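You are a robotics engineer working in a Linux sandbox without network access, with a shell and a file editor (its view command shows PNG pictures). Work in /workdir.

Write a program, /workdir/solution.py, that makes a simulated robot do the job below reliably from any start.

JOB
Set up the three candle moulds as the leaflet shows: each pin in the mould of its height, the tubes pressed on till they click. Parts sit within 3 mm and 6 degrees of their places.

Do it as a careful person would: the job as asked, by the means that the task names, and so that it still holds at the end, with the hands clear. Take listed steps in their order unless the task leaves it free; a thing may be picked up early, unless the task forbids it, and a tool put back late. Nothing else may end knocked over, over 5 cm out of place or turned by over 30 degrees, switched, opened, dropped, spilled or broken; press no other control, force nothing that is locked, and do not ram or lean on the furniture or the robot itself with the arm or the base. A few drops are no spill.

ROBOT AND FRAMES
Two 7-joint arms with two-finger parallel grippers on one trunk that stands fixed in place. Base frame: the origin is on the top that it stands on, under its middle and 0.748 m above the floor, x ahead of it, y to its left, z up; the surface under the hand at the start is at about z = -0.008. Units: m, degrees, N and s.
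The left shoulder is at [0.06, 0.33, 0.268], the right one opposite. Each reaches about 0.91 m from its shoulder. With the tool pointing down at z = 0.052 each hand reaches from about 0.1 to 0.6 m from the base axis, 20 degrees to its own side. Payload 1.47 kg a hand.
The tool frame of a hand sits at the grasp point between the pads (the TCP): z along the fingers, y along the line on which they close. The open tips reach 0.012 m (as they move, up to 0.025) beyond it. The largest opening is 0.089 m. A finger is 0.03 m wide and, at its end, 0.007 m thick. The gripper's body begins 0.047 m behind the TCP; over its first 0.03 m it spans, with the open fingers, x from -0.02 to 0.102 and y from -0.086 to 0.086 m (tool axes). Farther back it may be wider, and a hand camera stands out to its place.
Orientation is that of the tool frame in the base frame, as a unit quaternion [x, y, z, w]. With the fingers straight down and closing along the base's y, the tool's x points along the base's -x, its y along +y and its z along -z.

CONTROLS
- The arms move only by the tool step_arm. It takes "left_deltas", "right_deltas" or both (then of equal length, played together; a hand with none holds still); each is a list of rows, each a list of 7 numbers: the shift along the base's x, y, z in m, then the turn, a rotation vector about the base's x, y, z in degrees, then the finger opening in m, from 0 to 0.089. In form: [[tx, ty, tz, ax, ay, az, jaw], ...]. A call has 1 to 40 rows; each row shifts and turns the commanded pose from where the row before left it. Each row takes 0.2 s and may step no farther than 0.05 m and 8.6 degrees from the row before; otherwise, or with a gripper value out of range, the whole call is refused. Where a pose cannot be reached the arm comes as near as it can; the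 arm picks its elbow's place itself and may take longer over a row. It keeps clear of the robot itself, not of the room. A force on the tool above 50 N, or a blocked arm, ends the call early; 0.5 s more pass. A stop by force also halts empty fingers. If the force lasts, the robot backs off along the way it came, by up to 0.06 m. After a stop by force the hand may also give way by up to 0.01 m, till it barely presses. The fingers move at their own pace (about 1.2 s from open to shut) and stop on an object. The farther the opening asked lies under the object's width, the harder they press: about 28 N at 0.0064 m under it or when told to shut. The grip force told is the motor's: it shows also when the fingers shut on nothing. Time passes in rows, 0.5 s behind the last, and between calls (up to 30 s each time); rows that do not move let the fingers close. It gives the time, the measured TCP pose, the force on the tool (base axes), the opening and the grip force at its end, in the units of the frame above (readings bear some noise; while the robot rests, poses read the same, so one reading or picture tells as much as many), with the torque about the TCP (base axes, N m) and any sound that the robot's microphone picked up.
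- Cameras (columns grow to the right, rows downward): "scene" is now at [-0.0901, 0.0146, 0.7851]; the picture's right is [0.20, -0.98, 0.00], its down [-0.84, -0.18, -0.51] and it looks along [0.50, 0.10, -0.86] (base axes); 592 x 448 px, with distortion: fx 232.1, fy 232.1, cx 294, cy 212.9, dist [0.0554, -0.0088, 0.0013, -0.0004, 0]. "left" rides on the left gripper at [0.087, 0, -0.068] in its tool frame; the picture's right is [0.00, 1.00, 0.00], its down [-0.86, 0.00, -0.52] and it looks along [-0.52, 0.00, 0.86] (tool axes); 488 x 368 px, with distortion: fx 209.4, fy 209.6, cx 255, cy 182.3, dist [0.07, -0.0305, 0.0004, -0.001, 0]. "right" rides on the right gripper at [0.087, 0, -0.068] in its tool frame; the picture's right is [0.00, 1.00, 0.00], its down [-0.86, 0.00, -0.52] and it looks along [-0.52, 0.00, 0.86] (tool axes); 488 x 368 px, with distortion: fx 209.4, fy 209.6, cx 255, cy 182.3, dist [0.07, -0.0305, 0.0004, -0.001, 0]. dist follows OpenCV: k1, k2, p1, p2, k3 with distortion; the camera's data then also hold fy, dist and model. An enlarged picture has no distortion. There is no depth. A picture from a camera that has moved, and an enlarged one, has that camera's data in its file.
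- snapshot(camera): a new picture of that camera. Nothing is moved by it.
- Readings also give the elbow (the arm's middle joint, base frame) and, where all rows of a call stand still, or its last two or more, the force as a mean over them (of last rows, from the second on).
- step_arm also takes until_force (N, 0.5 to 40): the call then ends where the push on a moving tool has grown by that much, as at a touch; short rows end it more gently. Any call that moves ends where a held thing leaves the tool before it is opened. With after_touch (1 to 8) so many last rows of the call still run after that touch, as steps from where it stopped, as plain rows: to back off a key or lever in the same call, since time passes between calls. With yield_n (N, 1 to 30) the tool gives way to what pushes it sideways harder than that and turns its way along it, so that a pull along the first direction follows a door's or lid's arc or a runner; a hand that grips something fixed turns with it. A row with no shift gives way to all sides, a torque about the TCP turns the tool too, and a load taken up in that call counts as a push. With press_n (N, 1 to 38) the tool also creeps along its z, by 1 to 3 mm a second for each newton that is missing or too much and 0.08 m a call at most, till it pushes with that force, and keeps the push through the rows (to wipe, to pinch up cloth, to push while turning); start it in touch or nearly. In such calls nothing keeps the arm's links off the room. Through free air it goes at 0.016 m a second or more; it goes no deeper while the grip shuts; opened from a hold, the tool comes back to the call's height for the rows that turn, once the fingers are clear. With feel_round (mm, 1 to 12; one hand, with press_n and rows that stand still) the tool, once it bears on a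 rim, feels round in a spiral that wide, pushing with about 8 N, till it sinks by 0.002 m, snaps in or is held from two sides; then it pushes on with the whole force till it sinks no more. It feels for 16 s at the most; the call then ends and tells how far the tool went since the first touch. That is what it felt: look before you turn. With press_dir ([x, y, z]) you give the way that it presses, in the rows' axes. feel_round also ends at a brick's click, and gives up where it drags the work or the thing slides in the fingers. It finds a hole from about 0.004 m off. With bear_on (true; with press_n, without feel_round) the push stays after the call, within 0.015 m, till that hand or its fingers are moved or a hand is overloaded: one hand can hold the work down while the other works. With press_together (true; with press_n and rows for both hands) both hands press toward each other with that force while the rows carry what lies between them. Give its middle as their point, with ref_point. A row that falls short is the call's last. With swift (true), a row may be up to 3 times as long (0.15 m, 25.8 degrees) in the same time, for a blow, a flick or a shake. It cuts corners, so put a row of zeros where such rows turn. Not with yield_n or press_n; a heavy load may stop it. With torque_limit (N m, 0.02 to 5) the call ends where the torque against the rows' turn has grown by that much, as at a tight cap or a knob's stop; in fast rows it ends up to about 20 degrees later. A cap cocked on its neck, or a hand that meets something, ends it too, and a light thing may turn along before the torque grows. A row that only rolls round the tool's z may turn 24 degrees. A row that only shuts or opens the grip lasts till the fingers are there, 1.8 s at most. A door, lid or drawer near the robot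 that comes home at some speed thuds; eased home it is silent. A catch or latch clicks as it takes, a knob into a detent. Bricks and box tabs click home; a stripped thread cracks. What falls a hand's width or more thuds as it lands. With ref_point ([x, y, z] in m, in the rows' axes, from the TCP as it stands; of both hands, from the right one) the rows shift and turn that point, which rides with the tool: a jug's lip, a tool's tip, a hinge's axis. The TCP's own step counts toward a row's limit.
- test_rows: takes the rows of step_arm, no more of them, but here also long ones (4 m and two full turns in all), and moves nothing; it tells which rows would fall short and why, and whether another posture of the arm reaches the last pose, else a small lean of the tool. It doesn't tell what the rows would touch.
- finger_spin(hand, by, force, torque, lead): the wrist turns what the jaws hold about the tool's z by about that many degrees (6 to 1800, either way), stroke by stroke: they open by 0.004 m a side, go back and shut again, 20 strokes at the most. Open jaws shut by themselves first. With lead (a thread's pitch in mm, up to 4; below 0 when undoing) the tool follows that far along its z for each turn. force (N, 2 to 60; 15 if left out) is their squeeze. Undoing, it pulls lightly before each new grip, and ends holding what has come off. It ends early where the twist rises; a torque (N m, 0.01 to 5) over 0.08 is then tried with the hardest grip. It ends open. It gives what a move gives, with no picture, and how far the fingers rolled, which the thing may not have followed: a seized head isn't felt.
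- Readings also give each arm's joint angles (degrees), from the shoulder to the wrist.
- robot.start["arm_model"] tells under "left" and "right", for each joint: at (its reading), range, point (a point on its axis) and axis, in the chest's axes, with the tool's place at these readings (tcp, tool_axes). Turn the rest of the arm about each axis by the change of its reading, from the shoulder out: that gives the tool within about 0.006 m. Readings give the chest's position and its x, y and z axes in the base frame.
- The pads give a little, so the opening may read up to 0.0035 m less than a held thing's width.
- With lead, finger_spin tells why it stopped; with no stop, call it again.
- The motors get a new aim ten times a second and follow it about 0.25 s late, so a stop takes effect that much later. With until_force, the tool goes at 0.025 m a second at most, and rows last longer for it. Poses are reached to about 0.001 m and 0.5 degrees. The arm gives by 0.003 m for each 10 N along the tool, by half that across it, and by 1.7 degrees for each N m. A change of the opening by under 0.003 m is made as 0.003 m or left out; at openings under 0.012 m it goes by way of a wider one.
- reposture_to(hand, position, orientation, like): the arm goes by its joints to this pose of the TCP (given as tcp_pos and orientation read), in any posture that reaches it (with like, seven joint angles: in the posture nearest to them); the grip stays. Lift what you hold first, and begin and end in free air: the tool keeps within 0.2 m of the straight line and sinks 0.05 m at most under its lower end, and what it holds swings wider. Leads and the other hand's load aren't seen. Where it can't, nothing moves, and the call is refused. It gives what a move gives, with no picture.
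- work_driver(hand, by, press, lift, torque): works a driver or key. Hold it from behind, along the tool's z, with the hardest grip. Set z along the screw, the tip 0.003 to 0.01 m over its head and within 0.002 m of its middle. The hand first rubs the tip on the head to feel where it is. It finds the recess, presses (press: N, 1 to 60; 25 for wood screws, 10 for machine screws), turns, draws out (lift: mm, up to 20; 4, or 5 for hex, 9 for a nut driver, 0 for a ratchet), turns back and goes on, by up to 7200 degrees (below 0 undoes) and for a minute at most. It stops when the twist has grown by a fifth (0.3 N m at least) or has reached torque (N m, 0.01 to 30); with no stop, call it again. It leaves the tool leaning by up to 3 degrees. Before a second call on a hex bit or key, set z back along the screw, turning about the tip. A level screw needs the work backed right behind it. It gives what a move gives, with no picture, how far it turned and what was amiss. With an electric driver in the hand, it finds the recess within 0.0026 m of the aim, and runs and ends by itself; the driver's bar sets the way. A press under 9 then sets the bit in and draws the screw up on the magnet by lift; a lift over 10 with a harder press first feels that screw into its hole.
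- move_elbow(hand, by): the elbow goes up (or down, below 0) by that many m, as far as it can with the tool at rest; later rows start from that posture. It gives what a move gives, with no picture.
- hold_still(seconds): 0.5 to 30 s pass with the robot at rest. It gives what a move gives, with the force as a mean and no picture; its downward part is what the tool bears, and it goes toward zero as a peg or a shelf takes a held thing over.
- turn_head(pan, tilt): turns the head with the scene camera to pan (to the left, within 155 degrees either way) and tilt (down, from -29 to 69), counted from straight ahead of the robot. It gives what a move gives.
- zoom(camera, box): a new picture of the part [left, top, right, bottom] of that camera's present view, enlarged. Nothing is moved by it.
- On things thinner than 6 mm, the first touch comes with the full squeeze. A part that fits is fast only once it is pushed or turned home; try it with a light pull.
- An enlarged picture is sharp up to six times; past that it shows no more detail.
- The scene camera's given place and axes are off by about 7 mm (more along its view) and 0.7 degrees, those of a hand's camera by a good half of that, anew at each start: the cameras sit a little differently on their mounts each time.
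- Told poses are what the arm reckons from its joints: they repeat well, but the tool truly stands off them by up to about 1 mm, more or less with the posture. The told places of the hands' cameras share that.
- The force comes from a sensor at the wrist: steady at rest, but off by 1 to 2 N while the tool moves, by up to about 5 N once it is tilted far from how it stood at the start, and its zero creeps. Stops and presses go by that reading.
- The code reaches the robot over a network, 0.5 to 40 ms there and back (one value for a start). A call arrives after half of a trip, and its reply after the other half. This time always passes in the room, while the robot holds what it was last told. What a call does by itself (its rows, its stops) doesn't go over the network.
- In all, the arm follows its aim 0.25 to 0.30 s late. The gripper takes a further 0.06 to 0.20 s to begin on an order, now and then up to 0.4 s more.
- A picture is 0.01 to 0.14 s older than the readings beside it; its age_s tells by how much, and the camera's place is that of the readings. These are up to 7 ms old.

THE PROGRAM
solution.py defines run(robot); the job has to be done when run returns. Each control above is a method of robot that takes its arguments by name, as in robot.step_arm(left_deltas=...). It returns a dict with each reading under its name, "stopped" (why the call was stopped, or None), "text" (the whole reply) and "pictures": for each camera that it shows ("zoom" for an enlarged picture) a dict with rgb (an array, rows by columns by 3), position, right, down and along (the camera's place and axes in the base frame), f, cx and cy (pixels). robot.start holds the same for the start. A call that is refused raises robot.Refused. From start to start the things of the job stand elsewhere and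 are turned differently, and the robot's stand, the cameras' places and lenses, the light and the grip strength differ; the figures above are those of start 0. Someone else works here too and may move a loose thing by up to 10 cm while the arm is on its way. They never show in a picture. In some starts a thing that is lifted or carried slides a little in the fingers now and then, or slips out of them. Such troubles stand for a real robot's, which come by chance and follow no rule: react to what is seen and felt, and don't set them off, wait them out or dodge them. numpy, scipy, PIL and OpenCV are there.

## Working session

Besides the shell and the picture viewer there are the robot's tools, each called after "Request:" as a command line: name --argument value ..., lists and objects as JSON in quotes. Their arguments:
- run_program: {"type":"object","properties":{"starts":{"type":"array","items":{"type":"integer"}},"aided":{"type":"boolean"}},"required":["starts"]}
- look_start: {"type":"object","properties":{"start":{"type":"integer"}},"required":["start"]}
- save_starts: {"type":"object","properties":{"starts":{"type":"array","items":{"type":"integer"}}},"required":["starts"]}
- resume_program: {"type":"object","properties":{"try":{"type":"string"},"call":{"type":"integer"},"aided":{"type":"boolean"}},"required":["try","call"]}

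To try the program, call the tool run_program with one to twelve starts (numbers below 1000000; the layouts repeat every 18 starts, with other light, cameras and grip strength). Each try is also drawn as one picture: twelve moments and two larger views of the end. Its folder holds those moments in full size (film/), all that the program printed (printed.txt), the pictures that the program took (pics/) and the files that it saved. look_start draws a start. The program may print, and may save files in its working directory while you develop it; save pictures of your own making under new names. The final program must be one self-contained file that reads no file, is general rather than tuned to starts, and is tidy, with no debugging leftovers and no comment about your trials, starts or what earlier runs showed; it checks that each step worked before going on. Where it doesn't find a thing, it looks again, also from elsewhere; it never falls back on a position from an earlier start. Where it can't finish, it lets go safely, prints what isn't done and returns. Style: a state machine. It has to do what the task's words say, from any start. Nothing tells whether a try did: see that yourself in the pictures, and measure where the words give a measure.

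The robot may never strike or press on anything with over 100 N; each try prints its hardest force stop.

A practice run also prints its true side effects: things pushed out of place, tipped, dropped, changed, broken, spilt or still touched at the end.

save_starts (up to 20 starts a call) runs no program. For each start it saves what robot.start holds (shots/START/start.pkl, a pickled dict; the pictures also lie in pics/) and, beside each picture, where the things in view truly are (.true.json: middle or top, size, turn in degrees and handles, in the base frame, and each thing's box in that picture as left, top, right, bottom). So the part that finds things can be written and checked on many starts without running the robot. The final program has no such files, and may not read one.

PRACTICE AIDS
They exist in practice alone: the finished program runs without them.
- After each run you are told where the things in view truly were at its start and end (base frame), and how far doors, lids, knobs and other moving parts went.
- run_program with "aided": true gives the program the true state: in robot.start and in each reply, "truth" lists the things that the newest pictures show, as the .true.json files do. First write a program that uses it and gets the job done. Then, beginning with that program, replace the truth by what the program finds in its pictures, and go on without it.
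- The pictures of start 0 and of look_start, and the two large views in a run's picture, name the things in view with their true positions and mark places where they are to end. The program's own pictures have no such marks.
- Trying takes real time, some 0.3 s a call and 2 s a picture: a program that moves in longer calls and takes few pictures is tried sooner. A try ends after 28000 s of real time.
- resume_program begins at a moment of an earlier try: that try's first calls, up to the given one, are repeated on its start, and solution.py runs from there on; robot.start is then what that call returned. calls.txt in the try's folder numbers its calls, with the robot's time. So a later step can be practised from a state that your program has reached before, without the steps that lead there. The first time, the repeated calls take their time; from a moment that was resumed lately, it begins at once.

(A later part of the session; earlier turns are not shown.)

Request:
run_program --starts '[133,141,142,143,144,145]' --aided true

```text
start 133: the program ran to its end; ended at 1257 s after 681 calls; force stops 0; side effects: none; picture: runs/046_start133/film.png
truly, at the start (base frame, m): mould plate middle [0.244, 0.061, -0.001], turned 5.0 degrees; small mould plug middle [0.415, 0.316, 0.006], turned -90.0 degrees; short wick pin middle [0.313, 0.249, 0.028], turned -90.0 degrees; small centring cap middle [0.279, -0.346, 0.002], turned -93.0 degrees; medium mould plug middle [0.415, 0.239, 0.006], turned -90.0 degrees; medium centring cap middle [0.284, -0.267, 0.002], turned -93.0 degrees; large mould plug middle [0.416, 0.392, 0.006], turned -90.0 degrees; long wick pin middle [0.31, 0.315, 0.043], turned -90.0 degrees; large centring cap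 middle [0.288, -0.188, 0.002], turned -93.0 degrees; small mould tube middle [0.393, -0.363, 0.012], turned -115.0 degrees; medium mould tube middle [0.381, -0.194, 0.027], turned -93.0 degrees; large mould tube middle [0.39, -0.29, 0.018], turned 91.0 degrees; yellow t-shirt middle [0.568, -0.387, 0.025], its own corners (two of the hem, then the upper outer ends) [[0.469, -0.41, -0.005], [0.56, -0.421, -0.007], [0.63, -0.465, -0.005], [0.543, -0.289, -0.008]], the middle of its top edge [0.666, -0.355, 0.002], 23% lying open; tube tray middle [0.33, -0.27, -0.003], turned -93.0 degrees; leaflet middle [0.621, 0.085, 0.124], turned -99.0 degrees
truly, at the end (base frame, m): mould plate middle [0.304, 0.11, -0.001], turned 4.0 degrees; small mould plug middle [0.215, 0.103, 0.012], turned -18.0 degrees; short wick pin middle [0.214, 0.103, 0.041], turned 60.0 degrees; small centring cap middle [0.215, 0.103, 0.056], turned 3.0 degrees; medium mould plug middle [0.304, 0.111, 0.012], turned -74.0 degrees; medium centring cap middle [0.304, 0.11, 0.071], turned 3.0 degrees; large mould plug middle [0.395, 0.117, 0.012], turned -75.0 degrees; long wick pin middle [0.395, 0.117, 0.055], turned -75.0 degrees; large centring cap middle [0.396, 0.117, 0.086], turned 4.0 degrees; small mould tube middle [0.215, 0.103, 0.033], turned -147.0 degrees; medium mould tube middle [0.304, 0.111, 0.04], turned -108.0 degrees; large mould tube middle [0.395, 0.117, 0.048], turned -84.0 degrees; creased cotton square middle [0.537, 0.785, 0.132], its own corners [[0.373, 0.949, 0.133], [0.344, 0.685, 0.132], [0.686, 0.637, 0.135], [0.714, 0.901, 0.132]], 100% lying open; ironing board middle [0.534, 0.787, -0.31], turned -5.0 degrees; yellow t-shirt middle [0.568, -0.387, 0.025], its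 own corners (two of the hem, then the upper outer ends) [[0.469, -0.41, -0.005], [0.56, -0.421, -0.007], [0.63, -0.465, -0.005], [0.543, -0.289, -0.008]], the middle of its top edge [0.666, -0.355, 0.002], 23% lying open; plug tray middle [0.373, 0.317, 0.001], turned -90.0 degrees
[24] Setback in SURVEY: the views of the plate disagree.
[126] Setback in MOUNT: the medium plug slipped out of the left hand.
[191] Setback in PICK: the small pin is not in this stand.
[202] Setback in MOUNT: the medium pin slipped out of the left hand.
[276] Setback in MOUNT: the large pin slipped out of the left hand.
[299] Setback in MOUNT: the small pin slipped out of the left hand.
[320] Setback in PICK: the fingers did not get round the small pin.
[332] Setback in PICK: the fingers did not get round the small pin.
[583] Setback in VERIFY: the small cap is not in its place.
[671] All three moulds are set up.

start 141: the program ran to its end; ended at 2029 s after 840 calls; force stops 0; side effects: none; picture: runs/046_start141/film.png
truly, at the start (base frame, m): mould plate middle [0.34, 0.112, 0.006], turned -16.0 degrees; small mould plug middle [0.423, 0.361, 0.013], turned -102.0 degrees; small centring cap middle [0.259, -0.279, 0.009], turned -96.0 degrees; medium mould plug middle [0.406, 0.284, 0.013], turned -102.0 degrees; medium wick pin middle [0.335, 0.452, 0.043], turned -102.0 degrees; medium centring cap middle [0.267, -0.199, 0.009], turned -96.0 degrees; large mould plug middle [0.44, 0.437, 0.013], turned -102.0 degrees; long wick pin middle [0.321, 0.381, 0.05], turned -102.0 degrees; large centring cap middle [0.276, -0.12, 0.009], turned -96.0 degrees; small mould tube middle [0.387, -0.268, 0.019], turned -5.0 degrees; medium mould tube middle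 [0.372, -0.13, 0.035], turned -96.0 degrees; large mould tube middle [0.363, -0.209, 0.042], turned -96.0 degrees; leaflet middle [0.609, 0.058, 0.131], turned -95.0 degrees; yellow t-shirt middle [0.558, -0.327, 0.032], its own corners (two of the hem, then the upper outer ends) [[0.458, -0.347, 0.001], [0.549, -0.361, -0.001], [0.617, -0.407, 0.002], [0.535, -0.228, -0.001]], the middle of its top edge [0.656, -0.298, 0.009], 23% lying open; tube tray middle [0.315, -0.204, 0.003], turned -96.0 degrees
truly, at the end (base frame, m): mould plate middle [0.34, 0.112, 0.006], turned -16.0 degrees; small mould plug middle [0.25, 0.137, 0.019], turned -156.0 degrees; small centring cap middle [0.251, 0.137, 0.064], turned -13.0 degrees; medium mould plug middle [0.34, 0.112, 0.019], turned -85.0 degrees; medium centring cap middle [0.34, 0.113, 0.079], turned 164.0 degrees; large mould plug middle [0.428, 0.087, 0.019], turned -47.0 degrees; long wick pin middle [0.479, 0.229, 0.0], turned -72.0 degrees; large centring cap middle [0.276, -0.12, 0.009], turned -96.0 degrees; small mould tube middle [0.25, 0.137, 0.04], turned -152.0 degrees; medium mould tube middle [0.34, 0.112, 0.048], turned -96.0 degrees; large mould tube middle [0.363, -0.209, 0.042], turned -96.0 degrees; plug tray middle [0.378, 0.371, 0.008], turned -102.0 degrees; creased cotton square middle [0.563, 0.846, 0.138], its own corners [[0.404, 1.014, 0.14], [0.367, 0.751, 0.138], [0.707, 0.692, 0.141], [0.743, 0.956, 0.139]], 100% lying open; yellow t-shirt middle [0.558, -0.327, 0.032], its own corners (two of the hem, then the upper outer ends) [[0.458, -0.347, 0.001], [0.549, -0.361, -0.001], [0.617, -0.407, 0.002], [0.535, -0.228, -0.001]], the middle of its top edge [0.656, -0.298, 0.009], 23%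 lying open; ironing board middle [0.559, 0.847, -0.303], turned -7.0 degrees
[110] Setback in MOUNT: the medium plug slipped out of the left hand.
[162] Setback in MOUNT: the small pin slipped out of the left hand.
[197] Setback in MOUNT: the medium pin slipped out of the left hand.
[263] Setback in MOUNT: the large pin slipped out of the left hand.
[291] Setback in PICK: the fingers did not get round the small pin.
[305] Setback in PICK: the fingers did not get round the large pin.
[317] Setback in PICK: the fingers did not get round the small pin.
[327] Setback in PICK: the fingers did not get round the large pin.
[386] Setback in PICK: the large pin is not where it was.
[552] Setback in FIND: the large pin is not to be seen.
[582] Setback in PICK: the fingers did not get round the large pin.
[596] Setback in PICK: the fingers did not get round the large pin.
[615] Setback in PICK: the fingers did not get round the large pin.
[625] Setback in PICK: the fingers did not get round the large pin.
[752] Setback in VERIFY: the small cap is not in its place.
[832] Not done: large pin, large tube, large cap.

start 142: the program ran to its end; ended at 1753 s after 784 calls; force stops 0; side effects: none; picture: runs/046_start142/film.png
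truly, at the start (base frame, m): mould plate middle [0.373, 0.104, 0.004], turned 153.0 degrees; small mould plug middle [0.439, 0.343, 0.01], turned -99.0 degrees; short wick pin middle [0.332, 0.295, 0.03], turned -99.0 degrees; small centring cap middle [0.292, -0.34, 0.007], turned -97.0 degrees; medium mould plug middle [0.427, 0.271, 0.01], turned -99.0 degrees; medium centring cap middle [0.301, -0.26, 0.007], turned -97.0 degrees; large mould plug middle [0.45, 0.414, 0.01], turned -99.0 degrees; large centring cap middle [0.311, -0.179, 0.007], turned -97.0 degrees; small mould tube middle [0.468, -0.335, 0.012], turned -27.0 degrees; medium mould tube middle [0.4, -0.19, 0.03], turned -97.0 degrees; large mould tube middle [0.39, -0.271, 0.037], turned -97.0 degrees; leaflet middle [0.642, 0.114, 0.129], turned -99.0 degrees; yellow t-shirt middle [0.582, -0.385, 0.03], its own corners (two of the hem, then the upper outer ends) [[0.482, -0.405, -0.001], [0.573, -0.42, -0.002], [0.641, -0.465, 0.0], [0.559, -0.287, -0.003]], the middle of its top edge [0.68, -0.357, 0.007], 23% lying open; tube tray middle [0.346, -0.265, 0.002], turned -97.0 degrees
truly, at the end (base frame, m): mould plate middle [0.373, 0.104, 0.004], turned 153.0 degrees; small mould plug middle [0.449, 0.066, 0.015], turned -103.0 degrees; short wick pin middle [0.449, 0.066, 0.042], turned -65.0 degrees; small centring cap middle [0.45, 0.066, 0.057], turned -26.0 degrees; medium mould plug middle [0.374, 0.105, 0.015], turned -90.0 degrees; medium centring cap middle [0.373, 0.105, 0.071], turned -26.0 degrees; large mould plug middle [0.297, 0.143, 0.015], turned -152.0 degrees; long wick pin middle [0.297, 0.143, 0.056], turned 88.0 degrees; large centring cap middle [0.298, 0.143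, 0.085], turned -28.0 degrees; small mould tube middle [0.449, 0.066, 0.035], turned -163.0 degrees; medium mould tube middle [0.374, 0.105, 0.042], turned -110.0 degrees; large mould tube middle [0.297, 0.143, 0.049], turned -96.0 degrees; iron middle [0.238, 0.831, 0.216], turned -97.0 degrees; creased cotton square middle [0.588, 0.787, 0.137], its own corners [[0.429, 0.956, 0.138], [0.392, 0.693, 0.136], [0.732, 0.634, 0.139], [0.769, 0.897, 0.137]], 100% lying open; plug tray middle [0.397, 0.349, 0.005], turned -99.0 degrees; yellow t-shirt middle [0.582, -0.385, 0.03], its own corners (two of the hem, then the upper outer ends) [[0.482, -0.405, -0.001], [0.573, -0.42, -0.002], [0.641, -0.465, 0.0], [0.559, -0.287, -0.003]], the middle of its top edge [0.68, -0.357, 0.007], 23% lying open
[77] Setback in MOUNT: the small plug slipped out of the left hand.
[89] Setback in VERIFY: the small plug is not in its place.
[161] Setback in MOUNT: the large plug slipped out of the left hand.
[241] Setback in MOUNT: the medium pin slipped out of the left hand.
[264] Setback in MOUNT: the large pin slipped out of the left hand.
[296] Setback in HAND_OVER: the large pin slipped out of the right hand.
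[446] Setback in FIND: the large pin is not to be seen.
[511] Setback in PICK: the medium tube is not where it was.
[686] Setback in VERIFY: the small cap is not in its place.
[774] All three moulds are set up.

start 143: the program ran to its end; ended at 2411 s after 1010 calls; force stops 0; side effects: none; picture: runs/046_start143/film.png
truly, at the start (base frame, m): mould plate middle [0.227, 0.076, -0.002], turned 10.0 degrees; small mould plug middle [0.361, 0.35, 0.005], turned -100.0 degrees; small centring cap middle [0.234, -0.295, 0.001], turned -96.0 degrees; medium mould plug middle [0.347, 0.273, 0.005], turned -100.0 degrees; medium centring cap middle [0.243, -0.216, 0.001], turned -96.0 degrees; large mould plug middle [0.375, 0.426, 0.005], turned -100.0 degrees; large centring cap middle [0.252, -0.136, 0.001], turned -96.0 degrees; small mould tube middle [0.352, -0.324, 0.011], turned -175.0 degrees; medium mould tube middle [0.344, -0.147, 0.027], turned -96.0 degrees; large mould tube middle [0.335, -0.226, 0.034], turned -96.0 degrees; leaflet middle [0.558, 0.055, 0.123], turned -91.0 degrees; yellow t-shirt middle [0.526, -0.33, 0.024], its own corners (two of the hem, then the upper outer ends) [[0.427, -0.355, -0.007], [0.519, -0.365, -0.008], [0.589, -0.407, -0.006], [0.499, -0.233, -0.009]], the middle of its top edge [0.623, -0.297, 0.001], 23% lying open; tube tray middle [0.289, -0.221, -0.004], turned -96.0 degrees
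truly, at the end (base frame, m): mould plate middle [0.227, 0.076, -0.002], turned 10.0 degrees; small mould plug middle [0.137, 0.059, 0.011], turned 74.0 degrees; small centring cap middle [0.138, 0.059, 0.056], turned 11.0 degrees; medium mould plug middle [0.228, 0.076, 0.011], turned -75.0 degrees; medium centring cap middle [0.228, 0.076, 0.071], turned 11.0 degrees; large mould plug middle [0.318, 0.093, 0.011], turned 59.0 degrees; long wick pin middle [0.318, 0.093, 0.055], turned -99.0 degrees; large centring cap middle [0.318, 0.093, 0.086], turned 10.0 degrees; small mould tube middle [0.137, 0.059, 0.032], turned -94.0 degrees; medium mould tube middle [0.228, 0.076, 0.04], turned -135.0 degrees; large mould tube middle [0.318, 0.093, 0.047], turned -157.0 degrees; creased cotton square middle [0.476, 0.841, 0.131], its own corners [[0.309, 1.002, 0.132], [0.285, 0.737, 0.13], [0.627, 0.695, 0.134], [0.651, 0.96, 0.131]], 100% lying open; iron heat dial middle [0.123, 0.852, 0.212], turned to 0.0 degrees (shut 0.0, open 270.0); plug tray middle [0.316, 0.357, 0.0], turned -100.0 degrees; iron middle [0.124, 0.868, 0.209], turned -94.0 degrees; ironing board middle [0.473, 0.843, -0.311], turned -4.0 degrees
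truly, parts that move: iron heat dial turns from 0 (shut) to 270 (open) degrees: 0 at the start, 0 to 0 on the way, 0 at the end
[136] Setback in MOUNT: the large plug slipped out of the left hand.
[195] Setback in MOUNT: the small pin slipped out of the left hand.
[228] Setback in MOUNT: the medium pin slipped out of the left hand.
[380] Setback in FIND: the medium pin is not to be seen.
[421] Setback in PICK: the fingers did not get round the small pin.
[439] Setback in PICK: the fingers did not get round the small pin.
[536] Setback in PICK: the medium pin is not where it was.
[751] Setback in MOUNT: the medium tube slipped out of the right hand.
[807] Setback in MOUNT: the large tube slipped out of the right hand.
[892] Setback in VERIFY: the small cap is not in its place.
[998] All three moulds are set up.

start 144: the program ran to its end; ended at 1235 s after 617 calls; force stops 0; side effects: none; picture: runs/046_start144/film.png
truly, at the start (base frame, m): mould plate middle [0.34, 0.156, -0.001], turned 171.0 degrees; small mould plug middle [0.39, 0.412, 0.006], turned -95.0 degrees; short wick pin middle [0.283, 0.354, 0.028], turned -95.0 degrees; small centring cap middle [0.331, -0.256, 0.003], turned -86.0 degrees; medium mould plug middle [0.383, 0.337, 0.006], turned -95.0 degrees; medium centring cap middle [0.326, -0.18, 0.003], turned -86.0 degrees; large mould plug middle [0.396, 0.488, 0.006], turned -95.0 degrees; large centring cap middle [0.322, -0.103, 0.003], turned -86.0 degrees; small mould tube middle [0.451, -0.326, 0.008], turned -123.0 degrees; medium mould tube middle [0.422, -0.097, 0.027], turned -86.0 degrees; large mould tube middle [0.404, -0.222, 0.018], turned -45.0 degrees; yellow t-shirt middle [0.629,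 -0.258, 0.025], its own corners (two of the hem, then the upper outer ends) [[0.534, -0.295, -0.005], [0.626, -0.294, -0.007], [0.701, -0.327, -0.005], [0.59, -0.165, -0.007]], the middle of its top edge [0.721, -0.213, 0.002], 23% lying open; tube tray middle [0.377, -0.177, -0.003], turned -86.0 degrees; leaflet middle [0.613, 0.183, 0.124], turned -92.0 degrees
truly, at the end (base frame, m): mould plate middle [0.34, 0.156, -0.001], turned 171.0 degrees; small mould plug middle [0.429, 0.141, 0.011], turned -89.0 degrees; short wick pin middle [0.429, 0.141, 0.04], turned -112.0 degrees; small centring cap middle [0.429, 0.141, 0.056], turned -9.0 degrees; medium mould plug middle [0.341, 0.155, 0.011], turned -98.0 degrees; medium centring cap middle [0.341, 0.156, 0.071], turned -9.0 degrees; large mould plug middle [0.252, 0.169, 0.011], turned -121.0 degrees; long wick pin middle [0.251, 0.17, 0.055], turned 165.0 degrees; large centring cap middle [0.251, 0.169, 0.085], turned -10.0 degrees; small mould tube middle [0.429, 0.141, 0.033], turned -147.0 degrees; medium mould tube middle [0.341, 0.155, 0.04], turned -124.0 degrees; large mould tube middle [0.252, 0.169, 0.047], turned -105.0 degrees; plug tray middle [0.346, 0.416, 0.001], turned -95.0 degrees; creased cotton square middle [0.432, 0.897, 0.132], its own corners [[0.246, 1.036, 0.133], [0.255, 0.771, 0.132], [0.6, 0.771, 0.135], [0.591, 1.037, 0.132]], 100% lying open; ironing board middle [0.428, 0.898, -0.31], turned 3.0 degrees; iron middle [0.079, 0.88, 0.206], turned -87.0 degrees
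[214] Setback in MOUNT: the large pin slipped out of the left hand.
[251] Setback in PICK: the large pin is not where it was.
[292] Setback in PICK: the left arm fell short.
[343] Setback in PICK: the medium tube is not where it was.
[522] Setback in VERIFY: the small cap is not in its place.
[613] All three moulds are set up.

start 145: the program ran to its end; ended at 1401 s after 703 calls; force stops 0; side effects: none; picture: runs/046_start145/film.png
truly, at the start (base frame, m): mould plate middle [0.258, 0.038, 0.007], turned -159.0 degrees; small mould plug middle [0.397, 0.36, 0.013], turned -95.0 degrees; small centring cap middle [0.269, -0.299, 0.01], turned -94.0 degrees; medium mould plug middle [0.39, 0.282, 0.013], turned -95.0 degrees; medium centring cap middle [0.274, -0.216, 0.01], turned -94.0 degrees; large mould plug middle [0.405, 0.438, 0.013], turned -95.0 degrees; large centring cap middle [0.279, -0.134, 0.01], turned -94.0 degrees; small mould tube middle [0.383, -0.281, 0.02], turned -44.0 degrees; medium mould tube middle [0.375, -0.14, 0.035], turned -94.0 degrees; large mould tube middle [0.37, -0.222, 0.043], turned -94.0 degrees; leaflet middle [0.597, 0.11, 0.131], turned -93.0 degrees; yellow t-shirt middle [0.555, -0.33, 0.033], its own corners (two of the hem, then the upper outer ends) [[0.456, -0.353, 0.002], [0.547, -0.364, 0.0], [0.617, -0.407, 0.003], [0.529, -0.232, 0.0]], the middle of its top edge [0.652, -0.297, 0.009], 23% lying open; tube tray middle [0.322, -0.219, 0.005], turned -94.0 degrees
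truly, at the end (base frame, m): mould plate middle [0.258, 0.038, 0.007], turned -159.0 degrees; small mould plug middle [0.345, 0.071, 0.019], turned -90.0 degrees; small centring cap middle [0.345, 0.071, 0.065], turned 21.0 degrees; medium mould plug middle [0.259, 0.039, 0.019], turned -105.0 degrees; medium centring cap middle [0.258, 0.039, 0.08], turned 21.0 degrees; large mould plug middle [0.173, 0.005, 0.019], turned 152.0 degrees; long wick pin middle [0.173, 0.005, 0.064], turned -179.0 degrees; large centring cap middle [0.173, 0.006, 0.095], turned -160.0 degrees; small mould tube middle [0.345, 0.071, 0.041], turned -102.0 degrees; medium mould tube middle [0.259, 0.039, 0.048], turned -109.0 degrees; large mould tube middle [0.173, 0.005, 0.056], turned -168.0 degrees; creased cotton square middle [0.516, 0.842, 0.139], its own corners [[0.35, 1.005, 0.14], [0.323, 0.74, 0.139], [0.665, 0.694, 0.142], [0.692, 0.959, 0.14]], 100% lying open; plug tray middle [0.352, 0.364, 0.009], turned -95.0 degrees; ironing board middle [0.512, 0.844, -0.303], turned -5.0 degrees; yellow t-shirt middle [0.555, -0.33, 0.033], its own corners (two of the hem, then the upper outer ends) [[0.456, -0.353, 0.002], [0.547, -0.364, 0.0], [0.617, -0.407, 0.003], [0.529, -0.232, 0.0]], the middle of its top edge [0.652, -0.297, 0.009], 23% lying open
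[164] Setback in MOUNT: the small pin slipped out of the left hand.
[188] Setback in MOUNT: the medium pin slipped out of the left hand.
[214] Setback in MOUNT: the large pin slipped out of the left hand.
[273] Setback in PICK: the fingers did not get round the large pin.
[294] Setback in PICK: the fingers did not get round the large pin.
[597] Setback in VERIFY: the small cap is not in its place.
[695] All three moulds are set up.
```

```bash
cd /workdir && ls && cat build.sh && ls runs* 2>/dev/null | tail -20; cat dev/L
```

```text
build.sh
dev
mont.py
pics
runs
shots
solution.py
src
start0
#!/bin/sh
# ./build.sh        -> final program ; ./build.sh dev [faults file] -> with logging wrapper
cd /workdir; if [ "$1" = dev ]; then cat src/*.py $2 dev/wrap.py > solution.py; else cat src/*.py > solution.py; fi; python3 -c "import ast;ast.parse(open('solution.py').read())"
044_start101
044_start102
044_start130
044_start131
044_start132
044_start133
044_start134
044_start135
045_start133
045_start136
045_start137
045_start138
045_start139
045_start140
046_start133
046_start141
046_start142
046_start143
046_start144
046_start145
#!/bin/sh
# dev/L RUN FROM TO : log lines between two call numbers
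awk -v a=$2 -v b=$3 '{if($1 ~ /^#/){n=substr($1,2)+0} if(n>=a&&n<=b&&!($2=="zoom"&&NF==3))print}' $(ls -d /workdir/runs/*$1 | tail -1)/log.txt | sed 's/  */ /g; s/\[ /[/g; s/, / /g' | cut -c1-${4:-170}
```

```bash
cd /workdir && cat src/d_arm.py
```

```text
# --------------------------------------------------------------------- arms

class Trouble(Exception):
    """A step has not worked out."""


class OutOfReach(Trouble):
    """The arm cannot take a pose."""


USUAL = np.radians([0, 0, 0, 120, 0, 57, 0])
TURNED_OVER = np.radians([46, -20, -35, 160, 155, -40, 0])  # Reaches close to the arm's own column.
PARKED = np.radians([-135, 8, 103, 100, -8, 105, -90])  # Turns the shoulder's housing away from the work.

# The joint angles, high over the table, by which an arm changes from the first posture to the second.
WRIST_TURN = np.radians([[55, -22, 0, 135, *wrist] for wrist in ((0, 62, 80), (0, 0, 80), (165, 0, -85), (165, -62, -85))])


def is_turned_over(joints):
    return joints[4] > np.radians(80) and joints[5] < np.radians(10)


class Arm:
    """The kinematics of one arm."""

    def __init__(self, start, side):
        model, chest = start["arm_model"][side], np.array(start["chest position"])
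        self.home = np.radians(model["at"])
        self.limits = np.radians(np.add(model["range"], np.outer([6, 6, 6, 3, 6, 6, 12], [1, -1]))).T
        self.points = model["point"] + chest
        self.directions = [unit(axis) for axis in model["axis"]]
        self.tool = Pose(model["tcp"] + chest, np.transpose(model["tool_axes"]))
        self.shoulder = self.points[0]

    def azimuth(self, point):
        return heading(point - self.shoulder)

    def distance(self, point):
        return length(flat(point - self.shoulder))

    def forward(self, joints):
        """The tool's pose, and how it shifts and turns with each joint."""
        rotation, shift, points, directions = np.eye(3), np.zeros(3), [], []
        for direction, point, change in zip(self.directions, self.points, joints - self.home):
            points.append(rotation @ point + shift)
            directions.append(rotation @ direction)
            own = cv2.Rodrigues(direction * change)[0]
            rotation, shift = rotation @ own, shift + rotation @ (point - own @ point)
        pose = Pose(rotation @ self.tool.tcp + shift, rotation @ self.tool.axes)
        return pose, np.c_[np.cross(directions, pose.tcp - points), directions].T

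    def settle(self, pose, joints, limits):
        """Joint angles within the limits that reach the pose in the same posture as the given ones, or None."""
        wanted, weights = joints, np.repeat([1, 0.3], 3)
        kept = np.array([0, 0, not is_turned_over(joints), 0, 1, 0, 0])
        for count in range(60):
            reached, rates = self.forward(joints)
            rates = rates * weights[:, None]
            error = np.r_[pose.tcp - reached.tcp, rotation_vector(pose.axes @ reached.axes.T)] * weights
            damping = 1e-3 if count < 15 else 1e-5
            step = np.linalg.solve(rates.T @ rates + damping * np.diag(kept + 1),
                                   rates.T @ error + damping * kept * (wanted - joints))
            joints = np.clip(joints + step / max(np.abs(step).max() / 0.4, 1), *limits)
            if count > 15 and np.abs(step).max() < 1e-3:
                break
        return joints if length(error) < MM else None

    def solve(self, pose, posture):
        """Joint angles that reach the pose in one of the postures, or None."""
        sense = self.directions[0][2]
        joints = posture.copy()
        joints[0] += sense * np.radians(self.azimuth(pose.backed(0.25).tcp))
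        twist = self.forward(joints)[0].axes.T @ pose.axes
        joints[6] = sense * np.arctan2(twist[1, 0] - twist[0, 1], twist[0, 0] + twist[1, 1])
        return self.settle(pose, joints, self.limits)

    def lifted(self, joints, height):
        """The joint angles with the tool no lower than the height, or None. A joint at its limit gets some play."""
        play = np.radians(4)
        limits = np.minimum(self.limits[0], joints - play), np.maximum(self.limits[1], joints + play)
        return self.settle(self.forward(joints)[0].no_lower(height), joints, limits)

    def posture_for(self, *poses):
        """The posture in which all the poses are reached, or None. The wrist is turned over only where it has to be."""
        def serves(posture, roll=0):
            return all(self.solve(pose.rolled(roll), posture) is not None for pose in poses)

        if serves(USUAL):
            return USUAL
        close = self.distance(poses[0].tcp) < 0.25 and not serves(USUAL, 180)
        return TURNED_OVER if close and serves(TURNED_OVER) else None

    def reaches(self, *poses):
        return self.posture_for(*poses) is not None


class Hand:
    """One arm's gripper and camera."""

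    def __init__(self, robot, side):
        self.robot, self.side = robot, side
        self.outward = 1 if side == "left" else -1
        self.arm = Arm(robot.start, side)
        self.jaw, self.parked = FULL_OPENING, False
        self.held, self.held_width = None, 0.0
        self.clicks, self.failed_poses = 0, []
        self.height_error = 0.0
        self.read(robot.start)
        self.lens = robot.start["pictures"][side]
        self.eye = (self.lens["position"] - self.pose.tcp) @ self.pose.axes
        self.eye_axes = self.pose.axes.T @ np.c_[self.lens["right"], self.lens["down"], self.lens["along"]]
        self.mount_error = np.zeros(6)

    def read(self, reply):
        names = "tcp_pos", "orientation", "joint angles", "wrist_force", "moment"
        tcp, orientation, joints, force, moment = (np.array(reply[f"{self.side}_{name}"], float) for name in names)
        self.pose = Pose(tcp - UP * self.height_error, Rotation.from_quat(orientation).as_matrix())
        self.joints, self.wrench = np.radians(joints), np.array([force, moment])
        self.width, self.squeeze = reply[f"{self.side}_grip_width"], reply[f"{self.side}_gripper_force"]
        self.stopped = reply["stopped"] or ""
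        self.listen(reply)

    def listen(self, reply):
        self.clicks += any(sound in str(reply.get("heard")) for sound in ("snap", "click"))

    @property
    def load(self):
        """The held part, in the base frame."""
        return self.pose.to_world(self.held)

    def boxes(self, jaw=None):
        """Boxes, in tool axes, round the gripper and what it holds."""
        load = [[self.held.hull.min(0), self.held.hull.max(0)]] if self.held else np.zeros((0, 2, 3))
        return np.vstack([finger_boxes(self.width if jaw is None else jaw), BODY_BOXES, load])

    def look(self, point, span):
        """An enlarged picture that takes in about the span round the point."""
        lens = self.lens
        ray = ((point - self.pose.tcp) @ self.pose.axes - self.eye) @ self.eye_axes
        height, width = lens["rgb"].shape[:2]
        last = np.array([width - 1, height - 1])
        half = np.clip(span / ray[2] * lens["f"] / height, 1 / 6, 0.9) * last / 2
        middle = np.clip(lens["f"] * ray[:2] / ray[2] + [lens["cx"], lens["cy"]], half, last - half)
        reply = self.robot.zoom(camera=self.side, box=np.r_[middle - half, middle + half].round(1).tolist())
        self.listen(reply)
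        picture = reply["pictures"]["zoom"]
        picture = dict(picture, position=picture["position"] - UP * self.height_error)
        return View(picture, self.mount_error, self.pose, self.width)

    def viewpoint(self, point, yaw):
        """A pose whose camera looks down on the point from high up on the side given by yaw."""
        axes = pointing_down(yaw, -12)
        return Pose(point + 0.42 * attitude(yaw, 28)[:, 2] - axes @ self.eye, axes)

    def play(self, rows, **options):
        rows = [[*map(float, row), float(self.jaw)] for row in rows]
        try:
            reply = self.robot.step_arm(**{f"{self.side}_deltas": rows}, **options)
        except self.robot.Refused as refusal:
            raise Trouble(f"a move of the {self.side} hand was refused") from refusal
        self.read(reply)
        if any("out of reach" in name for name in reply):
            self.failed_poses.append(self.pose)
            raise OutOfReach(f"the {self.side} arm fell short")

    def rows_through(self, poses, pace):
        rows = []
        for first, second in zip([self.pose, *poses], poses):
            shift, rotation = second.tcp - first.tcp, turn_between(first.axes, second.axes)
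            count = int(max(length(shift) / pace, length(rotation) / 8)) + 1
            rows += [np.r_[shift, rotation] / count] * count
        return rows if len(rows) <= 40 else self.rows_through(poses, 1.3 * pace)

    def move(self, *poses, pace=0.03):
        """Goes through the poses in straight lines."""
        self.play(self.rows_through(poses, pace))
        interrupted = self.stopped
        self.check_hold()
        if "left the tool" in interrupted:
            self.play(self.rows_through(poses[-1:], pace))
            interrupted = self.stopped
        if interrupted:
            raise Trouble(f"the {self.side} hand met something")

    def feel(self, *poses, pace=0.003):
        """Goes through the poses slowly, and tells whether it has stopped at a touch."""
        self.play(self.rows_through(poses, pace), until_force=4.0)
        touched = "force" in self.stopped
        self.check_hold()
        return touched

    def swing_to(self, pose, joints):
        """Goes to the pose by the joints."""
        try:
            self.read(self.robot.reposture_to(hand=self.side, position=pose.tcp.tolist(), like=np.degrees(joints).tolist(),
                                              orientation=Rotation.from_matrix(pose.axes).as_quat().tolist()))
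        except self.robot.Refused as refusal:
            raise OutOfReach(f"a swing of the {self.side} arm was refused") from refusal
        self.check_hold()
        if length(self.pose.tcp - pose.tcp) > 0.01:
            raise Trouble(f"the {self.side} hand stopped on its way")

    def creep(self, unloaded, next_step, twist=False):
        """From a touch, makes small steps by the load that is felt, then takes the load off.

        next_step gets the force and the torque, and gives a shift in mm or None at the end.
        With twist, the held part is turned to and fro after each step.
        """
        start, ordered = self.pose.tcp, np.zeros(3)
        turns = np.outer([6, 6, -6, -6, -6, -6, 6, 6, 0] if twist else [0], [0, 0, 0, 0, 0, 1])
        pivot = dict(ref_point=(self.load.foot - start).tolist()) if twist else {}
        for _ in range(24):
            shift = next_step(*(self.wrench - unloaded))
            if shift is None:
                break
            self.play([np.r_[shift * MM, 0, 0, 0], *turns], **pivot)
            ordered = self.pose.tcp - start if self.stopped else ordered + shift * MM
        self.play(self.rows_through([self.pose.shifted(self.pose.tcp - start - ordered)], 0.01))
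        self.check_hold()

    def push(self, unloaded, limit, height, twist=False):
        """Pushes down, giving way sideways, till the force or the TCP's height is reached or something clicks."""
        clicks = self.clicks

        def next_step(force, _):
            if force[2] > limit or self.clicks > clicks or self.pose.tcp[2] < height:
                return None
            return np.clip(0.3 * flat(force), -2, 2) - UP * np.clip(0.7 * (limit - force[2]) + 1, 1.5, 3)

        self.creep(unloaded, next_step, twist)

    def edge_in(self, unloaded, height):
        """Slides a part that has caught on a rim off it, under a light load, till the TCP is at the height.

        The torque shows where it bears. A plug has to go away from there, a tube or a cap towards it.
        A cap is also turned to and fro, as it may bind on its tube.
        """
        def next_step(force, torque):
            if self.pose.tcp[2] < height or length(flat(self.pose.tcp - start)) > 4 * MM:
                return None
            torque = torque - np.cross(self.load.foot - self.pose.tcp, force)
            bearing = np.cross(UP, torque) / max(force[2], 3) / self.held.radius * ramp(force[2], 0.5, 2)
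            sideways = (-0.7 if self.held.kind == "plug" else 0.7) * bearing + 0.15 * flat(force)
            return np.clip(sideways, -1, 1) - UP * np.clip((3.5 - force[2]) / 2.5, -1, 1.4)

        start = self.pose.tcp
        self.creep(unloaded, next_step, twist=self.held.kind == "cap")

    def set_jaw(self, jaw):
        if abs(jaw - self.jaw) > 0.5 * MM:
            self.jaw = min(jaw, FULL_OPENING)
            self.play([np.zeros(6)])

    def take(self, part, width):
        """Closes the fingers on a part that is this wide between them; plugs are soft and get a light grip."""
        self.set_jaw(width - 8 * MM if part.kind == "plug" else 0.0)
        if not max(width - 4.5 * MM, width / 2) < self.width < width + 2.5 * MM:
            return False
        part = self.pose.to_tool(part)
        part = part.facing([1 if part.middle[0] > 0.015 else -1, 0, -1])
        self.held = part.moved([0, -part.middle[1], 0], swing(part.axis, part.axis * [1, 0, 1]))
        self.held_width = self.width
        return True

    def release(self):
        self.held = None
        self.set_jaw(self.width + 16 * MM)

    def rest(self):
        """Lets the hand settle, and checks that it still holds its part."""
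        self.read(self.robot.hold_still(seconds=0.5))
        self.check_hold()

    def check_hold(self):
        if self.held and (self.squeeze < 3 or "left the tool" in self.stopped):
            self.read(self.robot.hold_still(seconds=1.5))
        if self.held and self.width < self.held_width - 2.5 * MM:
            raise Dropped(self)


class Dropped(Trouble):
    """A part is no longer between the fingers."""

    def __init__(self, hand):
        super().__init__(f"the {hand.held} slipped out of the {hand.side} hand")
        self.part, hand.held = hand.load, None
```

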